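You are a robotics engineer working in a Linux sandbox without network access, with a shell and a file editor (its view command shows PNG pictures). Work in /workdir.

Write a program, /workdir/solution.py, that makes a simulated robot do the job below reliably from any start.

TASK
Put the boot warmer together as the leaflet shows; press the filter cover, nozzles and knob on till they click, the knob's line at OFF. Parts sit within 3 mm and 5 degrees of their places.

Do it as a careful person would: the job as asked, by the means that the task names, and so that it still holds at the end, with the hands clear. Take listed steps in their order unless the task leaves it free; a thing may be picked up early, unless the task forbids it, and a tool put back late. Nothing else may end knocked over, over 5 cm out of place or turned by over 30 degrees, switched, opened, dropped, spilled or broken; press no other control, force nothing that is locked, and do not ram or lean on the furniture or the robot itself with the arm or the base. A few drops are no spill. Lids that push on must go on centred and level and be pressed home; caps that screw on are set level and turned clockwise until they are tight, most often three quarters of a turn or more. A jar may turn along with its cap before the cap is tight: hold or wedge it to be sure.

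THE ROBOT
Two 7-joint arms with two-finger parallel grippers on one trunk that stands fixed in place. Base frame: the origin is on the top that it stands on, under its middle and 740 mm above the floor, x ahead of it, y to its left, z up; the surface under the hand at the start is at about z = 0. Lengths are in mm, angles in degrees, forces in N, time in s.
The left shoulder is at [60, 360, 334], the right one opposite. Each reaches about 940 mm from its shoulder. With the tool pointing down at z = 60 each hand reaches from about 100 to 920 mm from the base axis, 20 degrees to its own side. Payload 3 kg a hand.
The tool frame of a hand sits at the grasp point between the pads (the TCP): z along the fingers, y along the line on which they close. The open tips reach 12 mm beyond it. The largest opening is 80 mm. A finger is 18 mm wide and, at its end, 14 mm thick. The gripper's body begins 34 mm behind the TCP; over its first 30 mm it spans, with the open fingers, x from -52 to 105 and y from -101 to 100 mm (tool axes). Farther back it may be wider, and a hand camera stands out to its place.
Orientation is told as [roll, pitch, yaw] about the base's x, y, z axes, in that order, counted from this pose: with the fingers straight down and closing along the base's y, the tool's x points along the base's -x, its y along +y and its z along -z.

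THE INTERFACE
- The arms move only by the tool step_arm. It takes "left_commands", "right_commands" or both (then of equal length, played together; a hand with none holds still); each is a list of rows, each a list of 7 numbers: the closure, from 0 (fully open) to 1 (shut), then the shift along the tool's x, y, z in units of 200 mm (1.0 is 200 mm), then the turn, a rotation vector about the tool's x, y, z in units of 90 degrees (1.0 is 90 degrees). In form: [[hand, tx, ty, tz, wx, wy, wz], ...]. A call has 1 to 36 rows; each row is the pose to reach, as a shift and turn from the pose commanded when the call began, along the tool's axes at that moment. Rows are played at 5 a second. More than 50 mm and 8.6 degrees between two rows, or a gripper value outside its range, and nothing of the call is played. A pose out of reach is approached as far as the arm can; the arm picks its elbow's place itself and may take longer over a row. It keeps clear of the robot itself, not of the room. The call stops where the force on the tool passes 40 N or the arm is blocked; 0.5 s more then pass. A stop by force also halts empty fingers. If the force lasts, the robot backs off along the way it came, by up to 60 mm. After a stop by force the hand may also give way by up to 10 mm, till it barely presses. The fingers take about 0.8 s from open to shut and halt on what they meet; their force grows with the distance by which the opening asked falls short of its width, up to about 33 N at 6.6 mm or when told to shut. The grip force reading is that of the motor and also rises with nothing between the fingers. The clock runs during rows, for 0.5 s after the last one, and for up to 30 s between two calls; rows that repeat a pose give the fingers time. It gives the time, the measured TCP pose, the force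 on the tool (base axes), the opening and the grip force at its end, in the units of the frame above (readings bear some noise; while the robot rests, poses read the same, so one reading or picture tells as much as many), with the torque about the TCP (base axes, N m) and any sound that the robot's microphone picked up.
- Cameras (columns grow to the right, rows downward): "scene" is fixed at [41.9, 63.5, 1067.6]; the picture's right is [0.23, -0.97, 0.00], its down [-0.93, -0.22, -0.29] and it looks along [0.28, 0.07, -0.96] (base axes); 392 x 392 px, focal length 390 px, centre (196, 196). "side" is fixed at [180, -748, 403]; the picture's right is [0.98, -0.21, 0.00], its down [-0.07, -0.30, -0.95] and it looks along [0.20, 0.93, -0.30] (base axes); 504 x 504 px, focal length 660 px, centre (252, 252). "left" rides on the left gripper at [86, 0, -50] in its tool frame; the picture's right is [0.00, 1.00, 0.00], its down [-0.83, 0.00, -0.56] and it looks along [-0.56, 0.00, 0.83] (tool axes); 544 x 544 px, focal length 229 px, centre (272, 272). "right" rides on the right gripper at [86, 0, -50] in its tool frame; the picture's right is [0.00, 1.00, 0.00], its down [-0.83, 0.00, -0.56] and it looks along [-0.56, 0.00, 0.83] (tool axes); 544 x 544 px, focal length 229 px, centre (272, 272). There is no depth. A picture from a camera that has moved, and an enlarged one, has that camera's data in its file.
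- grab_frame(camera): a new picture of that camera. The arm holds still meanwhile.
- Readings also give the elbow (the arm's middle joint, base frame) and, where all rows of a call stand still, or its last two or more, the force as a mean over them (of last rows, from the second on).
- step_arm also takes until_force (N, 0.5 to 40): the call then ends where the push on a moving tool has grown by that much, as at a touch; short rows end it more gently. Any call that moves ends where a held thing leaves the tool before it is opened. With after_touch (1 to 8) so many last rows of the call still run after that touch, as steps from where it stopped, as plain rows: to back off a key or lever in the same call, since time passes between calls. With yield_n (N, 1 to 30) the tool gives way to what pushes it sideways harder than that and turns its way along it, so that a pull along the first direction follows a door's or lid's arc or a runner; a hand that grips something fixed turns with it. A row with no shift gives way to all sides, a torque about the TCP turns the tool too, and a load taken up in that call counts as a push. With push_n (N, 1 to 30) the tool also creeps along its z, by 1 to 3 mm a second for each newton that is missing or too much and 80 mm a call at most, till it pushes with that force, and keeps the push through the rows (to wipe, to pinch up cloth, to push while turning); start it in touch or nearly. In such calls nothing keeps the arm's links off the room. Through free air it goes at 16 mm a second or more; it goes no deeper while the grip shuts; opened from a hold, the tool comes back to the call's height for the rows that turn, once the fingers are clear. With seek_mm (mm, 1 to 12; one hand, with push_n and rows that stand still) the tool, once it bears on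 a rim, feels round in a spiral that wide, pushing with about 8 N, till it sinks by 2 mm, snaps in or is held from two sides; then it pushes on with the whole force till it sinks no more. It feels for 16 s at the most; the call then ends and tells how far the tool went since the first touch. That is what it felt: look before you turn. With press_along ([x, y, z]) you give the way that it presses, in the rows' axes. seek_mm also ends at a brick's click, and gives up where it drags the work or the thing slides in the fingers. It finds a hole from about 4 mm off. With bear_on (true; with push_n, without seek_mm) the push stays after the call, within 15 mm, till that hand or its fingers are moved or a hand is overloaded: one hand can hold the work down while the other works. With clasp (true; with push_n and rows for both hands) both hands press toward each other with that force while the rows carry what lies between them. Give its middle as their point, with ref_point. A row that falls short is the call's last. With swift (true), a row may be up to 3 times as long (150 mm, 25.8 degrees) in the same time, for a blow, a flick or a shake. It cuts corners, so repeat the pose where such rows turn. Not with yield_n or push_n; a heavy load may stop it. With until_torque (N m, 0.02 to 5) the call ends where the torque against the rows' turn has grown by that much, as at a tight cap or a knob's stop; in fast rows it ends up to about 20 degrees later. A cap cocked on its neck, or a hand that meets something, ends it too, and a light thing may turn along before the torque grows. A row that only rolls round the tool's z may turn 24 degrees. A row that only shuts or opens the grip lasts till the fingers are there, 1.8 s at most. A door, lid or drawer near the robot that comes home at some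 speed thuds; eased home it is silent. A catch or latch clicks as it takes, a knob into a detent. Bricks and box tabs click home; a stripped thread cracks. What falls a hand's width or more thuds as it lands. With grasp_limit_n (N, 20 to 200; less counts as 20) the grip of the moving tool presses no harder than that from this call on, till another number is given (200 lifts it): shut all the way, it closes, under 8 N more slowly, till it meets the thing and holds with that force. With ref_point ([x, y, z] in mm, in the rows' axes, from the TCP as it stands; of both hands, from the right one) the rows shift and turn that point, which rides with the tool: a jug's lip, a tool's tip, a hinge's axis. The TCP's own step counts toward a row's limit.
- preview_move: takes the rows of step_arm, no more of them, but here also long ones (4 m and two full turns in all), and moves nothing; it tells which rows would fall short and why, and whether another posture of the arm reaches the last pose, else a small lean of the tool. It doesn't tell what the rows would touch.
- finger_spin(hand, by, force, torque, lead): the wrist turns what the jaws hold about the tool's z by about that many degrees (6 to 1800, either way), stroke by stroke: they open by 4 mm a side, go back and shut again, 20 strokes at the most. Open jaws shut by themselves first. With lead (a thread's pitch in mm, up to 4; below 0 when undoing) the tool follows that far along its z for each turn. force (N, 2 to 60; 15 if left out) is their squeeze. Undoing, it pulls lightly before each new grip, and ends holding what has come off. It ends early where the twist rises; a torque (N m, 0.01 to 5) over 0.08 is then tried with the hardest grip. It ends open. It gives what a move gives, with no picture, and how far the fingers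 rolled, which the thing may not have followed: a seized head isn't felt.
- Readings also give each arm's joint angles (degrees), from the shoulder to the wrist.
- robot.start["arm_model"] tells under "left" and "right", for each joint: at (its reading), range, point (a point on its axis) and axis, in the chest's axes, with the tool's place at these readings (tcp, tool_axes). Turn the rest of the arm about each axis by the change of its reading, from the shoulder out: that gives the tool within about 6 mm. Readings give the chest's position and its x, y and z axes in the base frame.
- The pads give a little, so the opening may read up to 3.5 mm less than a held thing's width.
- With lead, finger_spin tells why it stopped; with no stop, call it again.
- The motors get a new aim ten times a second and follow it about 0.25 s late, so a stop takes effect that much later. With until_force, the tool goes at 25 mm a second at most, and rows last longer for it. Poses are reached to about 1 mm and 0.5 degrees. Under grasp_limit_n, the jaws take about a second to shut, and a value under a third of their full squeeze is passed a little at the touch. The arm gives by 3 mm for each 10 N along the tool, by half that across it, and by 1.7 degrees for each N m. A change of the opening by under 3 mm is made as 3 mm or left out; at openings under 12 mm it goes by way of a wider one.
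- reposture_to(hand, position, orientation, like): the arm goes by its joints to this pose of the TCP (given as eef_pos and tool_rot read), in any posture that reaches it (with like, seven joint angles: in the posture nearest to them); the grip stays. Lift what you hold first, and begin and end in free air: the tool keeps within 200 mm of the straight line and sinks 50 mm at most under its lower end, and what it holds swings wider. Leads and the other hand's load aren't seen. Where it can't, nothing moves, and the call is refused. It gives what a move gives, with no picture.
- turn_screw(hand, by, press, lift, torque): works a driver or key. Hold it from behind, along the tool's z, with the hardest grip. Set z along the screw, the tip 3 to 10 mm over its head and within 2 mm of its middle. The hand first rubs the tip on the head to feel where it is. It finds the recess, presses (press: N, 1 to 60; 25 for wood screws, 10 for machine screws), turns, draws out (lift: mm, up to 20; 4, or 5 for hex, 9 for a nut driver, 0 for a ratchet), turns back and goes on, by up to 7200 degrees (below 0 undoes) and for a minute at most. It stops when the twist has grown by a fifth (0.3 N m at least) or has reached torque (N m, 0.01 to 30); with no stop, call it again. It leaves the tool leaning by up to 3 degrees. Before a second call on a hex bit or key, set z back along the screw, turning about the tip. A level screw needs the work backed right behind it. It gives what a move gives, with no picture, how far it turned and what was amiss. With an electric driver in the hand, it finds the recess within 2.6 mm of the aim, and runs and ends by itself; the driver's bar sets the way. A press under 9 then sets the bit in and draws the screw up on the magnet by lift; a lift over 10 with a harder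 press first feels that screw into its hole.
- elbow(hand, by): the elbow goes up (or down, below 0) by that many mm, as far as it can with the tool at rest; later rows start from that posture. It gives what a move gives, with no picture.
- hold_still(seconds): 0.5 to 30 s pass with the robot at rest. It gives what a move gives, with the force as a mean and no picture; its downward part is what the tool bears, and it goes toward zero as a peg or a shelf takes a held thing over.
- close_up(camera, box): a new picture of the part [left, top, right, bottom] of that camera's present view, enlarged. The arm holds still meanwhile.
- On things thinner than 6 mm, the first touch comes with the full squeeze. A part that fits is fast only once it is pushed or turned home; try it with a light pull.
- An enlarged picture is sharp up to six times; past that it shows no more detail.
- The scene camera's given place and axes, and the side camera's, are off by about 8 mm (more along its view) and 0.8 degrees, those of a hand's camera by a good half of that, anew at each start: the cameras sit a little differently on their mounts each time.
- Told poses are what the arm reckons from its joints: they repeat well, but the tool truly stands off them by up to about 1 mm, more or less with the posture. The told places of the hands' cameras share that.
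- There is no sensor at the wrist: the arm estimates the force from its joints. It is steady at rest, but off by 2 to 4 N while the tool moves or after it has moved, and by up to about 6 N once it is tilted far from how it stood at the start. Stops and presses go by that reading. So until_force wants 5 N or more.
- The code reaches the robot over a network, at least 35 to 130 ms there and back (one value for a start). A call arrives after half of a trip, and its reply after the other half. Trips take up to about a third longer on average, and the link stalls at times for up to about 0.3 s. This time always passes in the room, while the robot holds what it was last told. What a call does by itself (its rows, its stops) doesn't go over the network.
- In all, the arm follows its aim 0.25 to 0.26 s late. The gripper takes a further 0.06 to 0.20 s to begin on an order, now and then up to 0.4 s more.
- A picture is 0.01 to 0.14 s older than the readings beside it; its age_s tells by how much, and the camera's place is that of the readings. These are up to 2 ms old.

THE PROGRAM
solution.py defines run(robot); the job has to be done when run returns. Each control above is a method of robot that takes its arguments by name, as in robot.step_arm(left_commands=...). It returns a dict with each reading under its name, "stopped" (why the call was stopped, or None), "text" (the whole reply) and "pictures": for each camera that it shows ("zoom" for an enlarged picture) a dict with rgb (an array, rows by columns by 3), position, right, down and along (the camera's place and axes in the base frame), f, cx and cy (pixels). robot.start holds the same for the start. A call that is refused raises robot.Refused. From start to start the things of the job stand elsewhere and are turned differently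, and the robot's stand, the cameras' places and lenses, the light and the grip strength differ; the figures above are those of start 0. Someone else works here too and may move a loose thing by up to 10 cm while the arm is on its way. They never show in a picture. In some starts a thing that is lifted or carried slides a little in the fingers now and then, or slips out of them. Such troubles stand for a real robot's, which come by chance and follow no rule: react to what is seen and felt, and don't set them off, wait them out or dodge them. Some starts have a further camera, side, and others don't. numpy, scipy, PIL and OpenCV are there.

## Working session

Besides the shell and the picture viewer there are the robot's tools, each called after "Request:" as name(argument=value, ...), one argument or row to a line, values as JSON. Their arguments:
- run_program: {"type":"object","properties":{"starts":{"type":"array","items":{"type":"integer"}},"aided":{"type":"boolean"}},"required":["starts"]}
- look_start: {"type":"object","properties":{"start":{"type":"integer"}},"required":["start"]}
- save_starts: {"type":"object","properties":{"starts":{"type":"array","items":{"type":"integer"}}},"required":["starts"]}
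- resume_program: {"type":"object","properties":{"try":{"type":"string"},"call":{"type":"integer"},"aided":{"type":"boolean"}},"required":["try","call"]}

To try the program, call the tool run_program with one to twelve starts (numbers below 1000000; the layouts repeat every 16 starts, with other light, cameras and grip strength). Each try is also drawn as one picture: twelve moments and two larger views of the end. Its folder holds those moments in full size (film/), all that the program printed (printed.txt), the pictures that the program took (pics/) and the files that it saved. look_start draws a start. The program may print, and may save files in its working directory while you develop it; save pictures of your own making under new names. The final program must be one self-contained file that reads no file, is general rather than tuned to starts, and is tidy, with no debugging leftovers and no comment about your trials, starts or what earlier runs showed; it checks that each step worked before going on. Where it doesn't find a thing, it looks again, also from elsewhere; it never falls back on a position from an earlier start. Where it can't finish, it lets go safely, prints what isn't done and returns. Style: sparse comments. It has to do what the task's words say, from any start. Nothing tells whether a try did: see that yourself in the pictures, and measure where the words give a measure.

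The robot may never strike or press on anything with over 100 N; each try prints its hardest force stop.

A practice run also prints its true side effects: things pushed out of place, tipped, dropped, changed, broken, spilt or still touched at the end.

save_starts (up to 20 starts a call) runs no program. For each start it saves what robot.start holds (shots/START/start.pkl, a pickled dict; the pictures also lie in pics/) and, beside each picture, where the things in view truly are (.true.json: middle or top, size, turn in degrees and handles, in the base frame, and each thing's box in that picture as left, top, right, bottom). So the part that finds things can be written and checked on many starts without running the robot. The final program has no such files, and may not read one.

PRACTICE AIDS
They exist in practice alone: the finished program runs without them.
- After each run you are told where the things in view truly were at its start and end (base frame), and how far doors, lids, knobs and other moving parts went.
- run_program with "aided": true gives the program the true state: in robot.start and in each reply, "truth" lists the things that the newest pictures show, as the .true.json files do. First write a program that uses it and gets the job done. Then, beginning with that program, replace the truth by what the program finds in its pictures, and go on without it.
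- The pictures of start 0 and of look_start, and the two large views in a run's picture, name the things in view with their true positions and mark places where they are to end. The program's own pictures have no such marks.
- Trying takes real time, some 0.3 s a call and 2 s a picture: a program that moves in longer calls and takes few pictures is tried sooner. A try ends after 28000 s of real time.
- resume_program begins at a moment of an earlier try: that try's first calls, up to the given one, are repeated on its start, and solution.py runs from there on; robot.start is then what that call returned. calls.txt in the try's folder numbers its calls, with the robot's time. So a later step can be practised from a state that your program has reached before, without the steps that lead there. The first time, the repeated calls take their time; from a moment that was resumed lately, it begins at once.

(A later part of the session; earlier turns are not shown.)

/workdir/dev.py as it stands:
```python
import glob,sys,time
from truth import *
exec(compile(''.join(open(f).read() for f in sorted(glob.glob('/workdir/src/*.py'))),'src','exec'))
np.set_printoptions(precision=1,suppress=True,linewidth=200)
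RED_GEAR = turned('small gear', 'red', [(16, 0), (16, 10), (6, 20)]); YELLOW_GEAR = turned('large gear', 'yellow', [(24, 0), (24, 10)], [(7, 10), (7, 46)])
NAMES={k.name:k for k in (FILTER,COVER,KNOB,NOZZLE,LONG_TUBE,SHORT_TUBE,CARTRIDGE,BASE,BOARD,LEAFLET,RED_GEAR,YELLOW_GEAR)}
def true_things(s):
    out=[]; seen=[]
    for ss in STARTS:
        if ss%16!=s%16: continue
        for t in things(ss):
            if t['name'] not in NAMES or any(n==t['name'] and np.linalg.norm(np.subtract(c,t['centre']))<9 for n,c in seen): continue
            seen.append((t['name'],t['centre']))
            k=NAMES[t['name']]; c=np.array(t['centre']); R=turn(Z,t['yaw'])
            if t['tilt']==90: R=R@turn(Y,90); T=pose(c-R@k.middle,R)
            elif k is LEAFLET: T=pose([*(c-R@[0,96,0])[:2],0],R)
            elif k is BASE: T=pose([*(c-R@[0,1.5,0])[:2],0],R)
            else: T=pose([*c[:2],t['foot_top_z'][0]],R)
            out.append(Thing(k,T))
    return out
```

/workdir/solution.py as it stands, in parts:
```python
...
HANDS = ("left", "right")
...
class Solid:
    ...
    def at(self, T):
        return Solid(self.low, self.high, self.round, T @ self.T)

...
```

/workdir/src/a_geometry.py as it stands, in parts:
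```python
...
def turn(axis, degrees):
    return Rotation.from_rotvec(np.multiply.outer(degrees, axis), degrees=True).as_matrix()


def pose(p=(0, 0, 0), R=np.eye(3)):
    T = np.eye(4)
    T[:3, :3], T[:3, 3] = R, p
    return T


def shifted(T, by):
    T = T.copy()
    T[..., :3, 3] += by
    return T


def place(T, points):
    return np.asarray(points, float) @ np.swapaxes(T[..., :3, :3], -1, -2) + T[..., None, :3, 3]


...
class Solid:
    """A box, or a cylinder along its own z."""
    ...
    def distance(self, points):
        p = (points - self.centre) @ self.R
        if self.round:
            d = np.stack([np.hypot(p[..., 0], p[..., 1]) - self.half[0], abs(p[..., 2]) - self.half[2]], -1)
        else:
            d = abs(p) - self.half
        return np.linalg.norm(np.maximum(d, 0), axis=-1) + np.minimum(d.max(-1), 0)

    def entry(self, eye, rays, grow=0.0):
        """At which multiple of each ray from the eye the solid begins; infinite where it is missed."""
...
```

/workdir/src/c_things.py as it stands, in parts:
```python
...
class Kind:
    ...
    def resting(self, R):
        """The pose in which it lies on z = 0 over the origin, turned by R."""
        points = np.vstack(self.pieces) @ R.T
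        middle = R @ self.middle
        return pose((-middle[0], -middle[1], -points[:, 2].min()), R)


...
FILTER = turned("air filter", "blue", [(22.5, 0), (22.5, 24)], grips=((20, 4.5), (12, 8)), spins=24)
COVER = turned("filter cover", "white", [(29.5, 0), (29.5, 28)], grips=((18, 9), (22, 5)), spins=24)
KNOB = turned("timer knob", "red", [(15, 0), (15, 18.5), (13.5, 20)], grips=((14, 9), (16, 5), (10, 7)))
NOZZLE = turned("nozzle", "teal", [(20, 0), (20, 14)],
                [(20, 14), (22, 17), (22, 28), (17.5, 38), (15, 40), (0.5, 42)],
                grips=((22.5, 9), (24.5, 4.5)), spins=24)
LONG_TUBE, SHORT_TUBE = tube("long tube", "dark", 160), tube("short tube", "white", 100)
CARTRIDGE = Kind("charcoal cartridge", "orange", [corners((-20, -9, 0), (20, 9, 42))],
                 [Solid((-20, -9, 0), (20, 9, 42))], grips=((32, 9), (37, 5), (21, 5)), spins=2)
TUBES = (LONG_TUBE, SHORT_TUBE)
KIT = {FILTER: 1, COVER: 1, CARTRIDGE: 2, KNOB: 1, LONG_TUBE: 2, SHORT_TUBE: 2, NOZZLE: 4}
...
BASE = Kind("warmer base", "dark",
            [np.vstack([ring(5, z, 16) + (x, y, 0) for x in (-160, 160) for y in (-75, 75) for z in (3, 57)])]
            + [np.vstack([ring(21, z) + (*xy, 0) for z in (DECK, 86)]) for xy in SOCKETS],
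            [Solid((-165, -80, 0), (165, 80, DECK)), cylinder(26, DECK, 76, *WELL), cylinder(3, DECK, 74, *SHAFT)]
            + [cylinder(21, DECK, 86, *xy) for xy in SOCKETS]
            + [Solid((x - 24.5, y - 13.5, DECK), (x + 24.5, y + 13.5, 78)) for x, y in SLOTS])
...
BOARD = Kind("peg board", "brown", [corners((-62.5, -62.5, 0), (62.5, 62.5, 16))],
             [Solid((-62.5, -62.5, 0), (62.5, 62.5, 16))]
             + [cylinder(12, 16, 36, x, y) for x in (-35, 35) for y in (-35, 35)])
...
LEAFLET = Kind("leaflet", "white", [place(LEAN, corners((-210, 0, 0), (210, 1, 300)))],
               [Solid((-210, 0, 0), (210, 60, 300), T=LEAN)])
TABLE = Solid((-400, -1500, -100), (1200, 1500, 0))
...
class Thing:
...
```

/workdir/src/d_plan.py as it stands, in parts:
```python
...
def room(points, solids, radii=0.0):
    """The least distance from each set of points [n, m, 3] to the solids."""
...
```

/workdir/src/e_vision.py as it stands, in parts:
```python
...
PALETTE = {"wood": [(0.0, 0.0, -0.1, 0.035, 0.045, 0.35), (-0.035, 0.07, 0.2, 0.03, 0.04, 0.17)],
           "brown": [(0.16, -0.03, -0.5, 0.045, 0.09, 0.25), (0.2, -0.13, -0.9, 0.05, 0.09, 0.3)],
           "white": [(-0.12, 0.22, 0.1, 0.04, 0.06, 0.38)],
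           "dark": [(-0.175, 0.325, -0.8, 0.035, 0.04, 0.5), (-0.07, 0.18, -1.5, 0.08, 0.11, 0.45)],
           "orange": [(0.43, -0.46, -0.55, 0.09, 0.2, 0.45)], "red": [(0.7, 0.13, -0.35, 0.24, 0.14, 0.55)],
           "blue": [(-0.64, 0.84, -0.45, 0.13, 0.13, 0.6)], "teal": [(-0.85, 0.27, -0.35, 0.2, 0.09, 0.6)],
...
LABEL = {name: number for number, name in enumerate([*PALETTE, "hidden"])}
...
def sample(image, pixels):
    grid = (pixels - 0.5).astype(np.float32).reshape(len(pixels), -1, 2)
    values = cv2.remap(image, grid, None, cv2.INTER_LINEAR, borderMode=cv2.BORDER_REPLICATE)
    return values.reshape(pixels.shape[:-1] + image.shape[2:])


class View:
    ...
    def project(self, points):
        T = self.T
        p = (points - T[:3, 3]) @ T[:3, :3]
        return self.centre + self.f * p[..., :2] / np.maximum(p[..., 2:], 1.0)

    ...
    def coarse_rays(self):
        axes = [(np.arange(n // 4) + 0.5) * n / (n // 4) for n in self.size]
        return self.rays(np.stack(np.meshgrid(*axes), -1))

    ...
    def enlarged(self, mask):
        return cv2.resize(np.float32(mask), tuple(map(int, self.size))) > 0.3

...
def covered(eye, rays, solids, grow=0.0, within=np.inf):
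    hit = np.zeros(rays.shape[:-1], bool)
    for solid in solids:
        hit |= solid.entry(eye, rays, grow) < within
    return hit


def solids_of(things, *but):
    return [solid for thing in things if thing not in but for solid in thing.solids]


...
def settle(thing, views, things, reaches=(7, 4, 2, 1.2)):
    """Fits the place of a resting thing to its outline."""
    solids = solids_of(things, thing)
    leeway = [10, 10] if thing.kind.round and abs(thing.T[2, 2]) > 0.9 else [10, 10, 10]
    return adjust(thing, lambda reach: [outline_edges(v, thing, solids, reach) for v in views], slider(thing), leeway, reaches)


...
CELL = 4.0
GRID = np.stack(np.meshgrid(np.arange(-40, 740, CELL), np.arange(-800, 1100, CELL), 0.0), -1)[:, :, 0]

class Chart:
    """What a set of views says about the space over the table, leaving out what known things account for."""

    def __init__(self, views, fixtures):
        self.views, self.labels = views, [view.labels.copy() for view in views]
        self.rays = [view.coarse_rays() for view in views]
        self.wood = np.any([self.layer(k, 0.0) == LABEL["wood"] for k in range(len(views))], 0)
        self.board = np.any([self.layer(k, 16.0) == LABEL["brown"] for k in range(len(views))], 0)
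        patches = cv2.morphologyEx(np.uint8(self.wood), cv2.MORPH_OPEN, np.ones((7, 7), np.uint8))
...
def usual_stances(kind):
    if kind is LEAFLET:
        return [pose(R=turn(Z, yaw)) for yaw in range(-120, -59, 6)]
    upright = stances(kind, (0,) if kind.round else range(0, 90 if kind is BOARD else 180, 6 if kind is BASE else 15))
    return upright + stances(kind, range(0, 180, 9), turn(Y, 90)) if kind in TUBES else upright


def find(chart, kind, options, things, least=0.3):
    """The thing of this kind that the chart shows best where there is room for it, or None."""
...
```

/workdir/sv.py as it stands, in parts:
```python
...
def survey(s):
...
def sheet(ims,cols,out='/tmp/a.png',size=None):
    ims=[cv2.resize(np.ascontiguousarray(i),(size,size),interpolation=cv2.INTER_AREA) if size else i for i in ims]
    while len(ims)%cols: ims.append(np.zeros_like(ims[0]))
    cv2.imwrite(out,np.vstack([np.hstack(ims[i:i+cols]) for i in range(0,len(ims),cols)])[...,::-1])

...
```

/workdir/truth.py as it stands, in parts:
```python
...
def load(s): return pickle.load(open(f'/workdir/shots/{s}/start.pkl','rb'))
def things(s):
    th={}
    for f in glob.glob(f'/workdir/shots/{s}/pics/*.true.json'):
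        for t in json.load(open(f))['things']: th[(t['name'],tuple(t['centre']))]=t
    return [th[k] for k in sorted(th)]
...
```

```bash
cd /workdir && cat > t_det2.py <<'EOF'
from sv import *
ims=[]
for s in map(int,sys.argv[1:]):
    A,V,TH=survey(s); BT,E=pickle.load(open(f'/tmp/cal{s}.pkl','rb'))
    for h in HANDS: A.cameras[h].error=E[h]
    base=Thing(BASE,BT); C=Chart(V['survey'],A.plan.fixtures); things=[base]; C.add(base)
    im=np.zeros(GRID.shape,np.uint8); im[C.table>0]=70; im[C.wood]=(210,180,140); im[C.board&~C.wood]=(139,69,19); im=cv2.resize(im,None,fx=2,fy=2,interpolation=0)
    px=lambda p: tuple(((p[:2]-GRID[0,0,:2])/CELL*2+1).astype(int).tolist())
    for t in TH: cv2.circle(im,px(t.middle),3,(0,200,0),-1)
    line=f'{s}: '
    for kind,n in [(LEAFLET,1),(BOARD,1),(NOZZLE,4),(FILTER,1),(CARTRIDGE,2),(KNOB,1),(LONG_TUBE,2),(COVER,1),(SHORT_TUBE,4)]:
        for i in range(n):
            t=find(C,kind,usual_stances(kind),things,0.3)
            if t is None: continue
            cv2.polylines(im,[cv2.convexHull(np.array([px(p) for p in place(t.T,np.vstack(kind.pieces))]))],True,(0,0,255) if kind is SHORT_TUBE else (255,0,0))
            things.append(t); C.add(t)
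            if kind is NOZZLE: line+=str((t.middle-min(TH,key=lambda x:np.linalg.norm(x.middle-t.middle)).middle)[:2])
    print(line); ims.append(im)
sheet(ims,4)
EOF
python3 t_det2.py 6 14 8 3
```

```text
6: [0. 3.][0.4 2.7][-0.3  3. ][-0.7  3.4]
14: [2.6 0.2][2.8 0.8][0.8 0.3][1.2 0.4]
8: [1.  1.4][0.9 0.9][1.5 1.2][0.9 1.8]
3: [1.3 1.3][0.1 0.6][0.5 0.9][-0.1  1.2]
```

View /tmp/a.png

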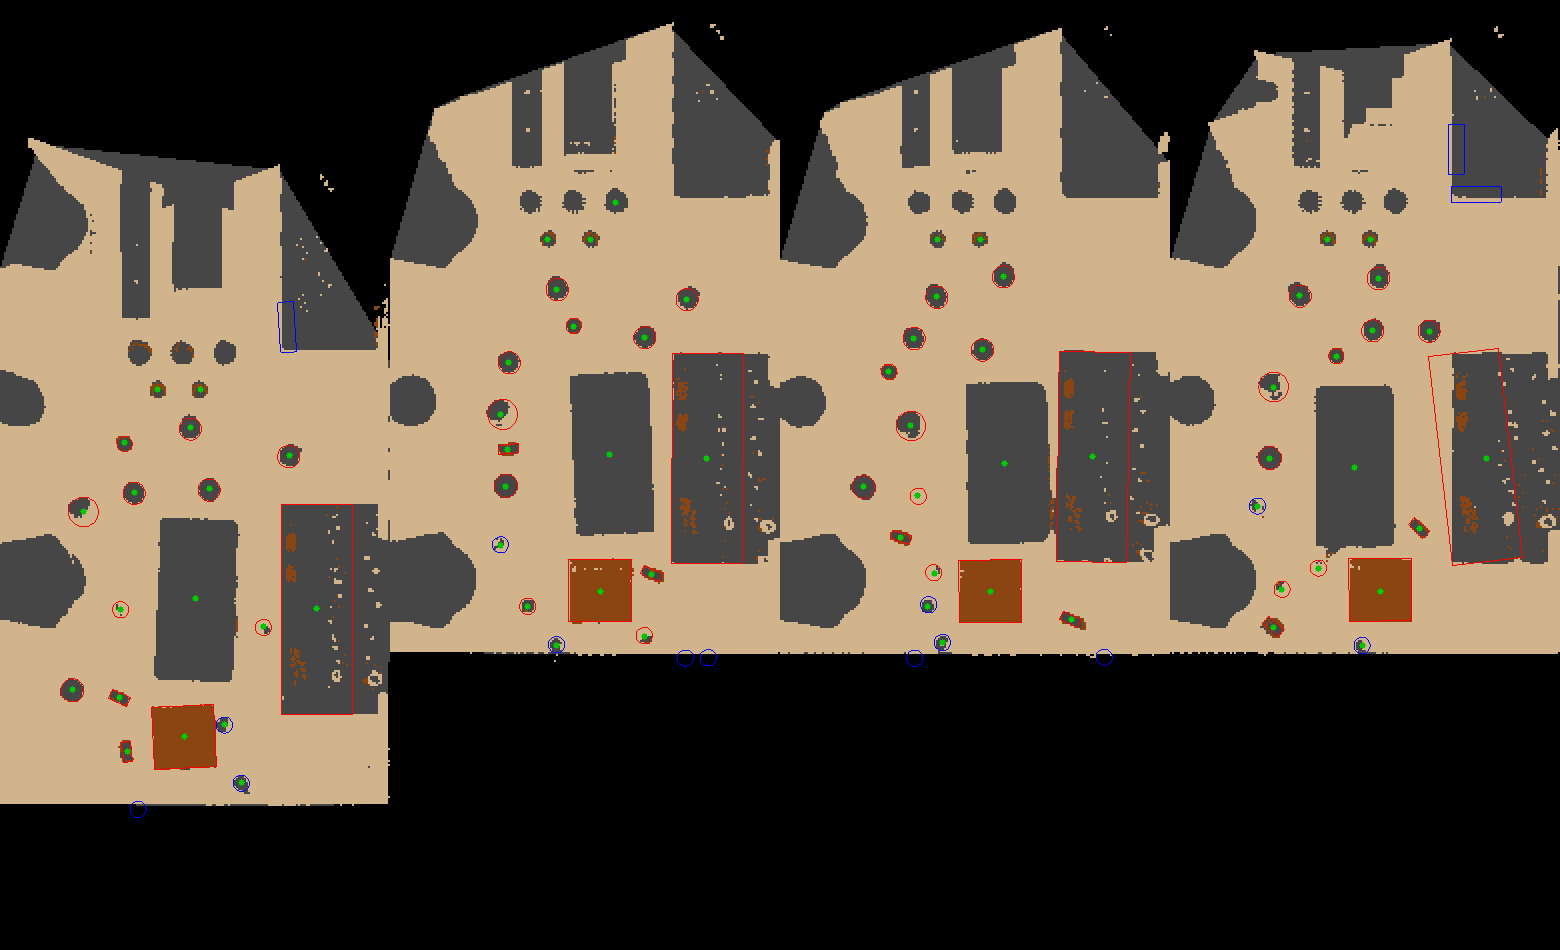

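```bash
cd /workdir && python3 - <<'EOF'
p='src/e_vision.py'; s=open(p).read()
i=s.index("class Chart:")
s=s[:i]+'''def cells(points):
    return (points[..., :2] - GRID[0, 0, :2]) / CELL


def footprint(points, shape=GRID.shape[:2]):
    mask = np.zeros(shape, np.uint8)
    return cv2.fillConvexPoly(mask, cv2.convexHull(np.int32(np.round(16 * points))), 1, shift=4)


def grown(mask, by):
    size = 2 * round(abs(by) / CELL) + 1
    disc = cv2.getStructuringElement(cv2.MORPH_ELLIPSE, (size, size))
    return (cv2.dilate if by > 0 else cv2.erode)(np.uint8(mask), disc) > 0


def mean_over(image, mask):
    return cv2.filter2D(np.float32(image), -1, np.float32(mask) / max(mask.sum(), 1), borderType=cv2.BORDER_CONSTANT)


class Chart:
    """What a set of views says about the space over the table, leaving out what known things account for."""

    def __init__(self, views, fixtures=()):
        self.views, self.labels = views, [view.labels.copy() for view in views]
        self.rays = [view.coarse_rays() for view in views]
        self.things = []
        self.wood = (self.layers(0.0) == LABEL["wood"]).any(0)
        patches = cv2.findNonZero(np.uint8(grown(grown(self.wood, -12), 12)))
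        self.table = footprint(patches[:, 0]) > 0 if patches is not None else self.wood
        self.ground = self.wood | ~self.table
        for view, rays, labels in zip(views, self.rays, self.labels):
            eye = view.T[:3, 3]
            spots = cells(eye - rays * eye[2] / np.minimum(rays[..., 2:], -1e-3))
            floor = view.enlarged(sample(np.float32(self.table), np.clip(spots, -1, 1e4) + 0.5) < 0.5)
            labels[floor & (labels == LABEL["white"])] = LABEL["hidden"]
        fixtures = [solid for solid in fixtures if solid is not TABLE]
        self.account_for(fixtures, PALETTE.keys() - {"wood"})
        for solid in fixtures:
            self.ground |= solid.distance(GRID + 60 * Z) < 25

    def layers(self, z):
        """The label that each view shows for each cell at this height."""
        layers = []
        for view, labels in zip(self.views, self.labels):
            T = view.T
            lens = np.array([[view.f, 0, view.centre[0] - 0.5], [0, view.f, view.centre[1] - 0.5], [0, 0, 1]])
            plane = lens @ T[:3, :3].T @ np.array([CELL * X, CELL * Y, GRID[0, 0] + z * Z - T[:3, 3]]).T
            layer = cv2.warpPerspective(labels, plane, GRID.shape[1::-1], borderValue=LABEL["hidden"],
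                                        flags=cv2.INTER_NEAREST | cv2.WARP_INVERSE_MAP)
            rows, columns = np.ogrid[:len(layer), :layer.shape[1]]
            layer[plane[2, 0] * columns + plane[2, 1] * rows < 20 - plane[2, 2]] = LABEL["hidden"]
            layers.append(layer)
        return np.array(layers)

    def account_for(self, solids, colours):
        for view, rays, labels in zip(self.views, self.rays, self.labels):
            mask = view.enlarged(covered(view.T[:3, 3], rays, solids, 2.0))
            labels[mask & np.isin(labels, [LABEL[colour] for colour in colours])] = LABEL["hidden"]

    def add(self, thing):
        self.things.append(thing)
        self.account_for(thing.solids, {LEAFLET: PALETTE, BOARD: []}.get(thing.kind, [thing.kind.colour]))
        self.ground |= grown(footprint(cells(place(thing.T, np.vstack(thing.kind.pieces)))), 8)

    def votes(self, colour, z):
        """From 1 where all views show the colour at this height, to -1 where all see through to the table."""
        worth = np.zeros(len(LABEL), np.float32)
        worth[[LABEL["wood"], LABEL["brown"]]] = -1
        worth[LABEL[colour]] = 1
        layers = self.layers(z)
        return worth[layers].sum(0) / np.maximum((layers != LABEL["hidden"]).sum(0), 0.4 * len(layers))

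    def floors(self, kind):
        on_board = np.zeros_like(self.wood)
        for board in [thing for thing in self.things if thing.kind is BOARD and kind in KIT]:
            on_board = board.solids[0].distance(GRID + 8 * Z) < 1
            yield BOARD.height, on_board
        yield 0.0, self.table & ~on_board

    def candidates(self, kind, stances, bias):
        """The poses, each a stance shifted over the table or the peg board, that fit the views best."""
        votes, found = functools.lru_cache(None)(lambda z: self.votes(kind.colour, z)), []
        for stance in stances:
            solid, points = kind.solids[0].at(stance), place(stance, np.vstack(kind.pieces))
            top = kind.height if kind is LEAFLET else 2 * solid.centre[2]
            half = int(abs(points[:, :2]).max() / CELL) + 5
            steps = np.arange(-half, half + 1) * CELL
            patch = np.stack(np.meshgrid(steps, steps, 0.0), -1)[:, :, 0]
            heights = np.round(top * np.array([0.3, 0.7] if top < 70 else [0.12, 0.37, 0.62, 0.87]))
            foot = footprint(points[:, :2] / CELL + half, patch.shape[:2]) > 0
            around = mean_over(self.ground, grown(foot, 12) & ~grown(foot, 4)) - 1 + bias
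            if kind not in KIT:
                around += 0.3 - mean_over(self.wood, foot & ~grown(foot, -12))
            for floor, allowed in self.floors(kind):
                inside = [mean_over(votes(z + floor), solid.distance(patch + z * Z) < -2) for z in heights]
                score = np.where(allowed, np.mean(inside, 0) + around, -1)
                for _ in range(3):
                    cell = np.unravel_index(score.argmax(), score.shape)
                    found.append((score[cell], shifted(stance, GRID[cell] + floor * Z)))
                    cv2.circle(score, tuple(map(int, cell[::-1])), 7, -1, -1)
        return sorted(found, key=lambda entry: -entry[0])

    def find(self, kind, stances, least, bias=0.0):
        """Adds the thing of this kind that shows best where there is room for it; None if there is none."""
        solids = solids_of(self.things)
        for score, T in self.candidates(kind, stances, bias):
            if score < least:
                return None
            if room(place(T[None], kind.shell), solids)[0] > -7:
                thing = Thing(kind, T)
                thing.score = score
                thing.fit = settle(thing, self.views, self.things, (7, 4, 2, 1.2) if kind in KIT else (14, 7, 4, 2))
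                self.add(thing)
                return thing

    def clutter(self):
        """Boxes round whatever else hides the table."""
        holes = grown(grown(~self.ground, 4), -4)
        count, patches, boxes, _ = cv2.connectedComponentsWithStats(np.uint8(grown(grown(holes, -8), 8)))
        heights = np.zeros(GRID.shape[:2])
        for z in np.arange(12.0, 289, 12):
            layers = np.array([sample(view.labels, view.project(GRID + z * Z)) for view in self.views])
            heights[(heights == z - 12) & ~(layers == LABEL["wood"]).any(0)] = z
        return [Solid(GRID[y, x] - (2, 2, 0), GRID[y + h - 1, x + w - 1] + (2, 2, 6 + np.percentile(heights[patches == k], 97)))
                for k, (x, y, w, h, _) in enumerate(boxes) if k]


def stances(kind, yaws, R=np.eye(3)):
    return [kind.resting(turn(Z, yaw) @ R) for yaw in yaws]


def usual_stances(kind):
    if kind is LEAFLET:
        return [pose(R=turn(Z, yaw)) for yaw in range(-120, -59, 3)]
    upright = stances(kind, (0,) if kind.round else range(0, 90 if kind is BOARD else 180, 6 if kind is BASE else 15))
    return upright + stances(kind, range(0, 180, 9), turn(Y, 90)) if kind in TUBES else upright


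'''
s=s.replace("layers = np.array([sample(view.labels, view.project(GRID + z * Z)) for view in self.views])\n            heights[(heights == z - 12) & ~(layers == LABEL[\"wood\"]).any(0)] = z","heights[(heights == z - 12) & ~(self.layers(z) == LABEL[\"wood\"]).any(0)] = z")
open(p,'w').write(s)
EOF
cat > t_det.py <<'EOF'
from sv import *
def yaw(T): return np.degrees(np.arctan2(T[1,0],T[0,0])) if T[2,2]>.9 else np.degrees(np.arctan2(T[1,2],T[0,2]))
for s in map(int,sys.argv[1:]):
    A,V,TH=survey(s); t0=time.time(); BT,E=pickle.load(open(f'/tmp/cal{s}.pkl','rb'))
    for h in HANDS: A.cameras[h].error=E[h]
    base=Thing(BASE,BT); C=Chart(V['survey'],A.plan.fixtures); C.add(base); line=f'{s}: '
    bias=-np.maximum(np.linalg.norm(GRID-BT[:3,3],axis=-1)-350,0)/700
    for kind,n in [(LEAFLET,1),(BOARD,1),(NOZZLE,4),(FILTER,1),(CARTRIDGE,2),(KNOB,1),(LONG_TUBE,2),(COVER,1),(SHORT_TUBE,2)]:
        line+=kind.name[:4]+' '
        for i in range(n):
            t=C.find(kind,usual_stances(kind),0.05,bias)
            if t is None: line+='- '; break
            c=[x for x in TH if x.kind is kind]; tt=min(c,key=lambda x:np.linalg.norm(x.middle-t.middle)) if c else t
            d=np.linalg.norm(tt.middle-t.middle); per=90 if kind is BOARD else 180; dy=(yaw(t.T)-yaw(tt.T)+per/2)%per-per/2 if not(kind.round and t.upright) else 0
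            if i==n-1 or d>3.5: line+='%.2f'%(t.score)+(' [%.1f,%.0f]'%(d,dy) if d>3.5 or 80>abs(dy)>5 else '')+' '
        line+='(%.2f) '%max([sc for sc,T in C.candidates(kind,usual_stances(kind),bias) if room(place(T[None],kind.shell),solids_of(C.things))[0]>-7]+[-1])
    cl=C.clutter()
    print(line,len(cl),'t%.0f'%(time.time()-t0),flush=True)
    im=np.zeros(GRID.shape,np.uint8); im[C.table]=70; im[C.ground&C.table]=(0,120,0); im[C.wood]=(210,180,140)
    for b in cl: cv2.rectangle(im,tuple(cells(b.low).astype(int).tolist()),tuple(cells(b.high).astype(int).tolist()),(255,0,0)); cv2.putText(im,'%d'%b.high[2],tuple(cells(b.low).astype(int).tolist()),0,.35,(0,0,255))
    cv2.imwrite(f'/tmp/c{s}.png',im[20:430,:,::-1])
EOF
export OMP_NUM_THREADS=1; python3 t_det.py 1 2 3 4 5 6 7 8 > /tmp/o1 2>&1 & python3 t_det.py 9 10 11 12 13 14 15 16; wait; cat /tmp/o1; python3 -c "
import cv2,numpy as np
I=[cv2.imread(f'/tmp/c{s}.png') for s in range(1,17)]; cv2.imwrite('/tmp/a.png',np.vstack([np.hstack(I[:8]),np.hstack(I[8:])]))"
```

```text
9: leaf 0.31 (-1.00) peg  0.96 (0.96) nozz 1.00 (-0.97) air  0.98 (0.00) char 0.76 (0.00) time 0.99 (0.76) long 0.81 (0.07) filt 0.97 (0.54) shor 0.78 (0.20)  9 t12
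10: leaf 0.32 (-1.00) peg  0.97 (0.97) nozz 0.99 (-0.97) air  0.99 (0.00) char 0.91 (0.00) time 0.97 (0.72) long 0.81 (0.10) filt 0.97 (0.17) shor 0.64 (0.25)  9 t12
11: leaf 0.33 (-1.00) peg  0.84 (0.84) nozz 0.91 (-0.21) air  1.00 (-0.37) char 0.85 (0.00) time 0.99 (0.81) long 0.66 (0.14) filt 0.89 (0.25) shor 0.88 (0.15)  9 t11
12: leaf 0.44 (-1.00) peg  0.82 (0.84) nozz 0.99 (0.02) air  0.99 (-0.21) char 0.84 (0.00) time 0.98 (0.79) long 0.79 (0.12) filt 0.96 (0.28) shor 0.55 (0.25)  10 t11
13: leaf 0.27 (-1.00) peg  1.01 (1.01) nozz 0.99 (-0.62) air  0.99 (0.00) char 0.82 (0.00) time 0.99 (0.78) long 0.79 (0.01) filt 0.99 (0.50) shor 0.55 (0.27)  11 t10
14: leaf 0.39 (-1.00) peg  0.95 (0.95) nozz 1.00 (0.00) air  0.98 (0.00) char 0.98 (0.00) time 0.97 (0.82) long 0.74 (0.00) filt 0.96 [5.3,0] (0.15) shor 0.32 (0.13)  10 t10
15: leaf 0.33 (-1.00) peg  1.00 (1.00) nozz 0.93 (-0.72) air  0.84 (-0.68) char 0.64 (0.00) time 0.99 (0.74) long 0.75 (0.12) filt 0.92 (0.19) shor 0.33 (0.17)  10 t11
16: leaf 0.34 (-1.00) peg  1.04 (1.04) nozz 0.97 (0.00) air  0.99 (0.00) char 0.94 (0.00) time 0.94 (0.71) long 0.66 (0.10) filt 0.96 (0.19) shor 0.75 (0.26)  10 t11
1: leaf 0.31 (-1.00) peg  0.85 (0.85) nozz 1.00 (-0.08) air  0.98 (-0.17) char 0.75 (0.00) time 0.99 (0.74) long 0.84 (0.06) filt 0.95 (0.25) shor 0.25 [922.7,0] (0.21)  11 t12
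2: leaf 0.32 (-1.00) peg  0.94 (0.94) nozz 0.95 (0.00) air  1.00 (-0.92) char 0.85 (0.00) time 0.99 (0.79) long 0.76 (0.03) filt 0.90 (0.14) shor 0.63 (0.22)  9 t13
3: leaf 0.32 (-1.00) peg  0.98 (0.98) nozz 0.95 (0.00) air  0.99 (0.00) char 0.58 (0.00) time 0.96 (0.72) long 0.77 (0.08) filt 0.95 (0.21) shor 0.41 (0.26)  10 t11
4: leaf 0.47 (-1.00) peg  1.06 (1.06) nozz 0.98 (0.00) air  0.99 (0.00) char 0.88 (0.00) time 0.99 (0.78) long 0.66 (0.03) filt 0.93 (0.19) shor 0.71 (0.22)  10 t10
5: leaf 0.32 (-1.00) peg  1.00 (1.01) nozz 1.00 (-0.66) air  0.96 (-0.59) char 0.86 (0.00) time 0.98 (0.73) long 0.77 (0.03) filt 0.97 (-1.00) shor 0.67 (-0.70)  11 t10
6: leaf 0.32 (-1.00) peg  0.92 (0.94) nozz 1.00 (-0.46) air  0.94 (-0.47) char 0.98 (0.00) time 0.97 (0.74) long 0.82 (0.09) filt 0.94 (0.21) shor 0.58 (0.23)  8 t10
7: leaf 0.33 (-1.00) peg  0.79 (0.79) nozz 0.97 (0.05) air  0.99 (-0.05) char 0.67 (0.00) time 0.95 (0.73) long 0.89 (0.08) filt 0.95 (0.24) shor 0.75 (0.16)  10 t11
8: leaf 0.36 (-1.00) peg  0.92 (0.92) nozz 0.96 (-0.93) air  0.97 (-0.95) char 0.77 (0.00) time 1.00 (0.73) long 0.82 (0.09) filt 0.98 (0.19) shor 0.75 [4.2,0] 0.40 (0.10)  10 t10
```

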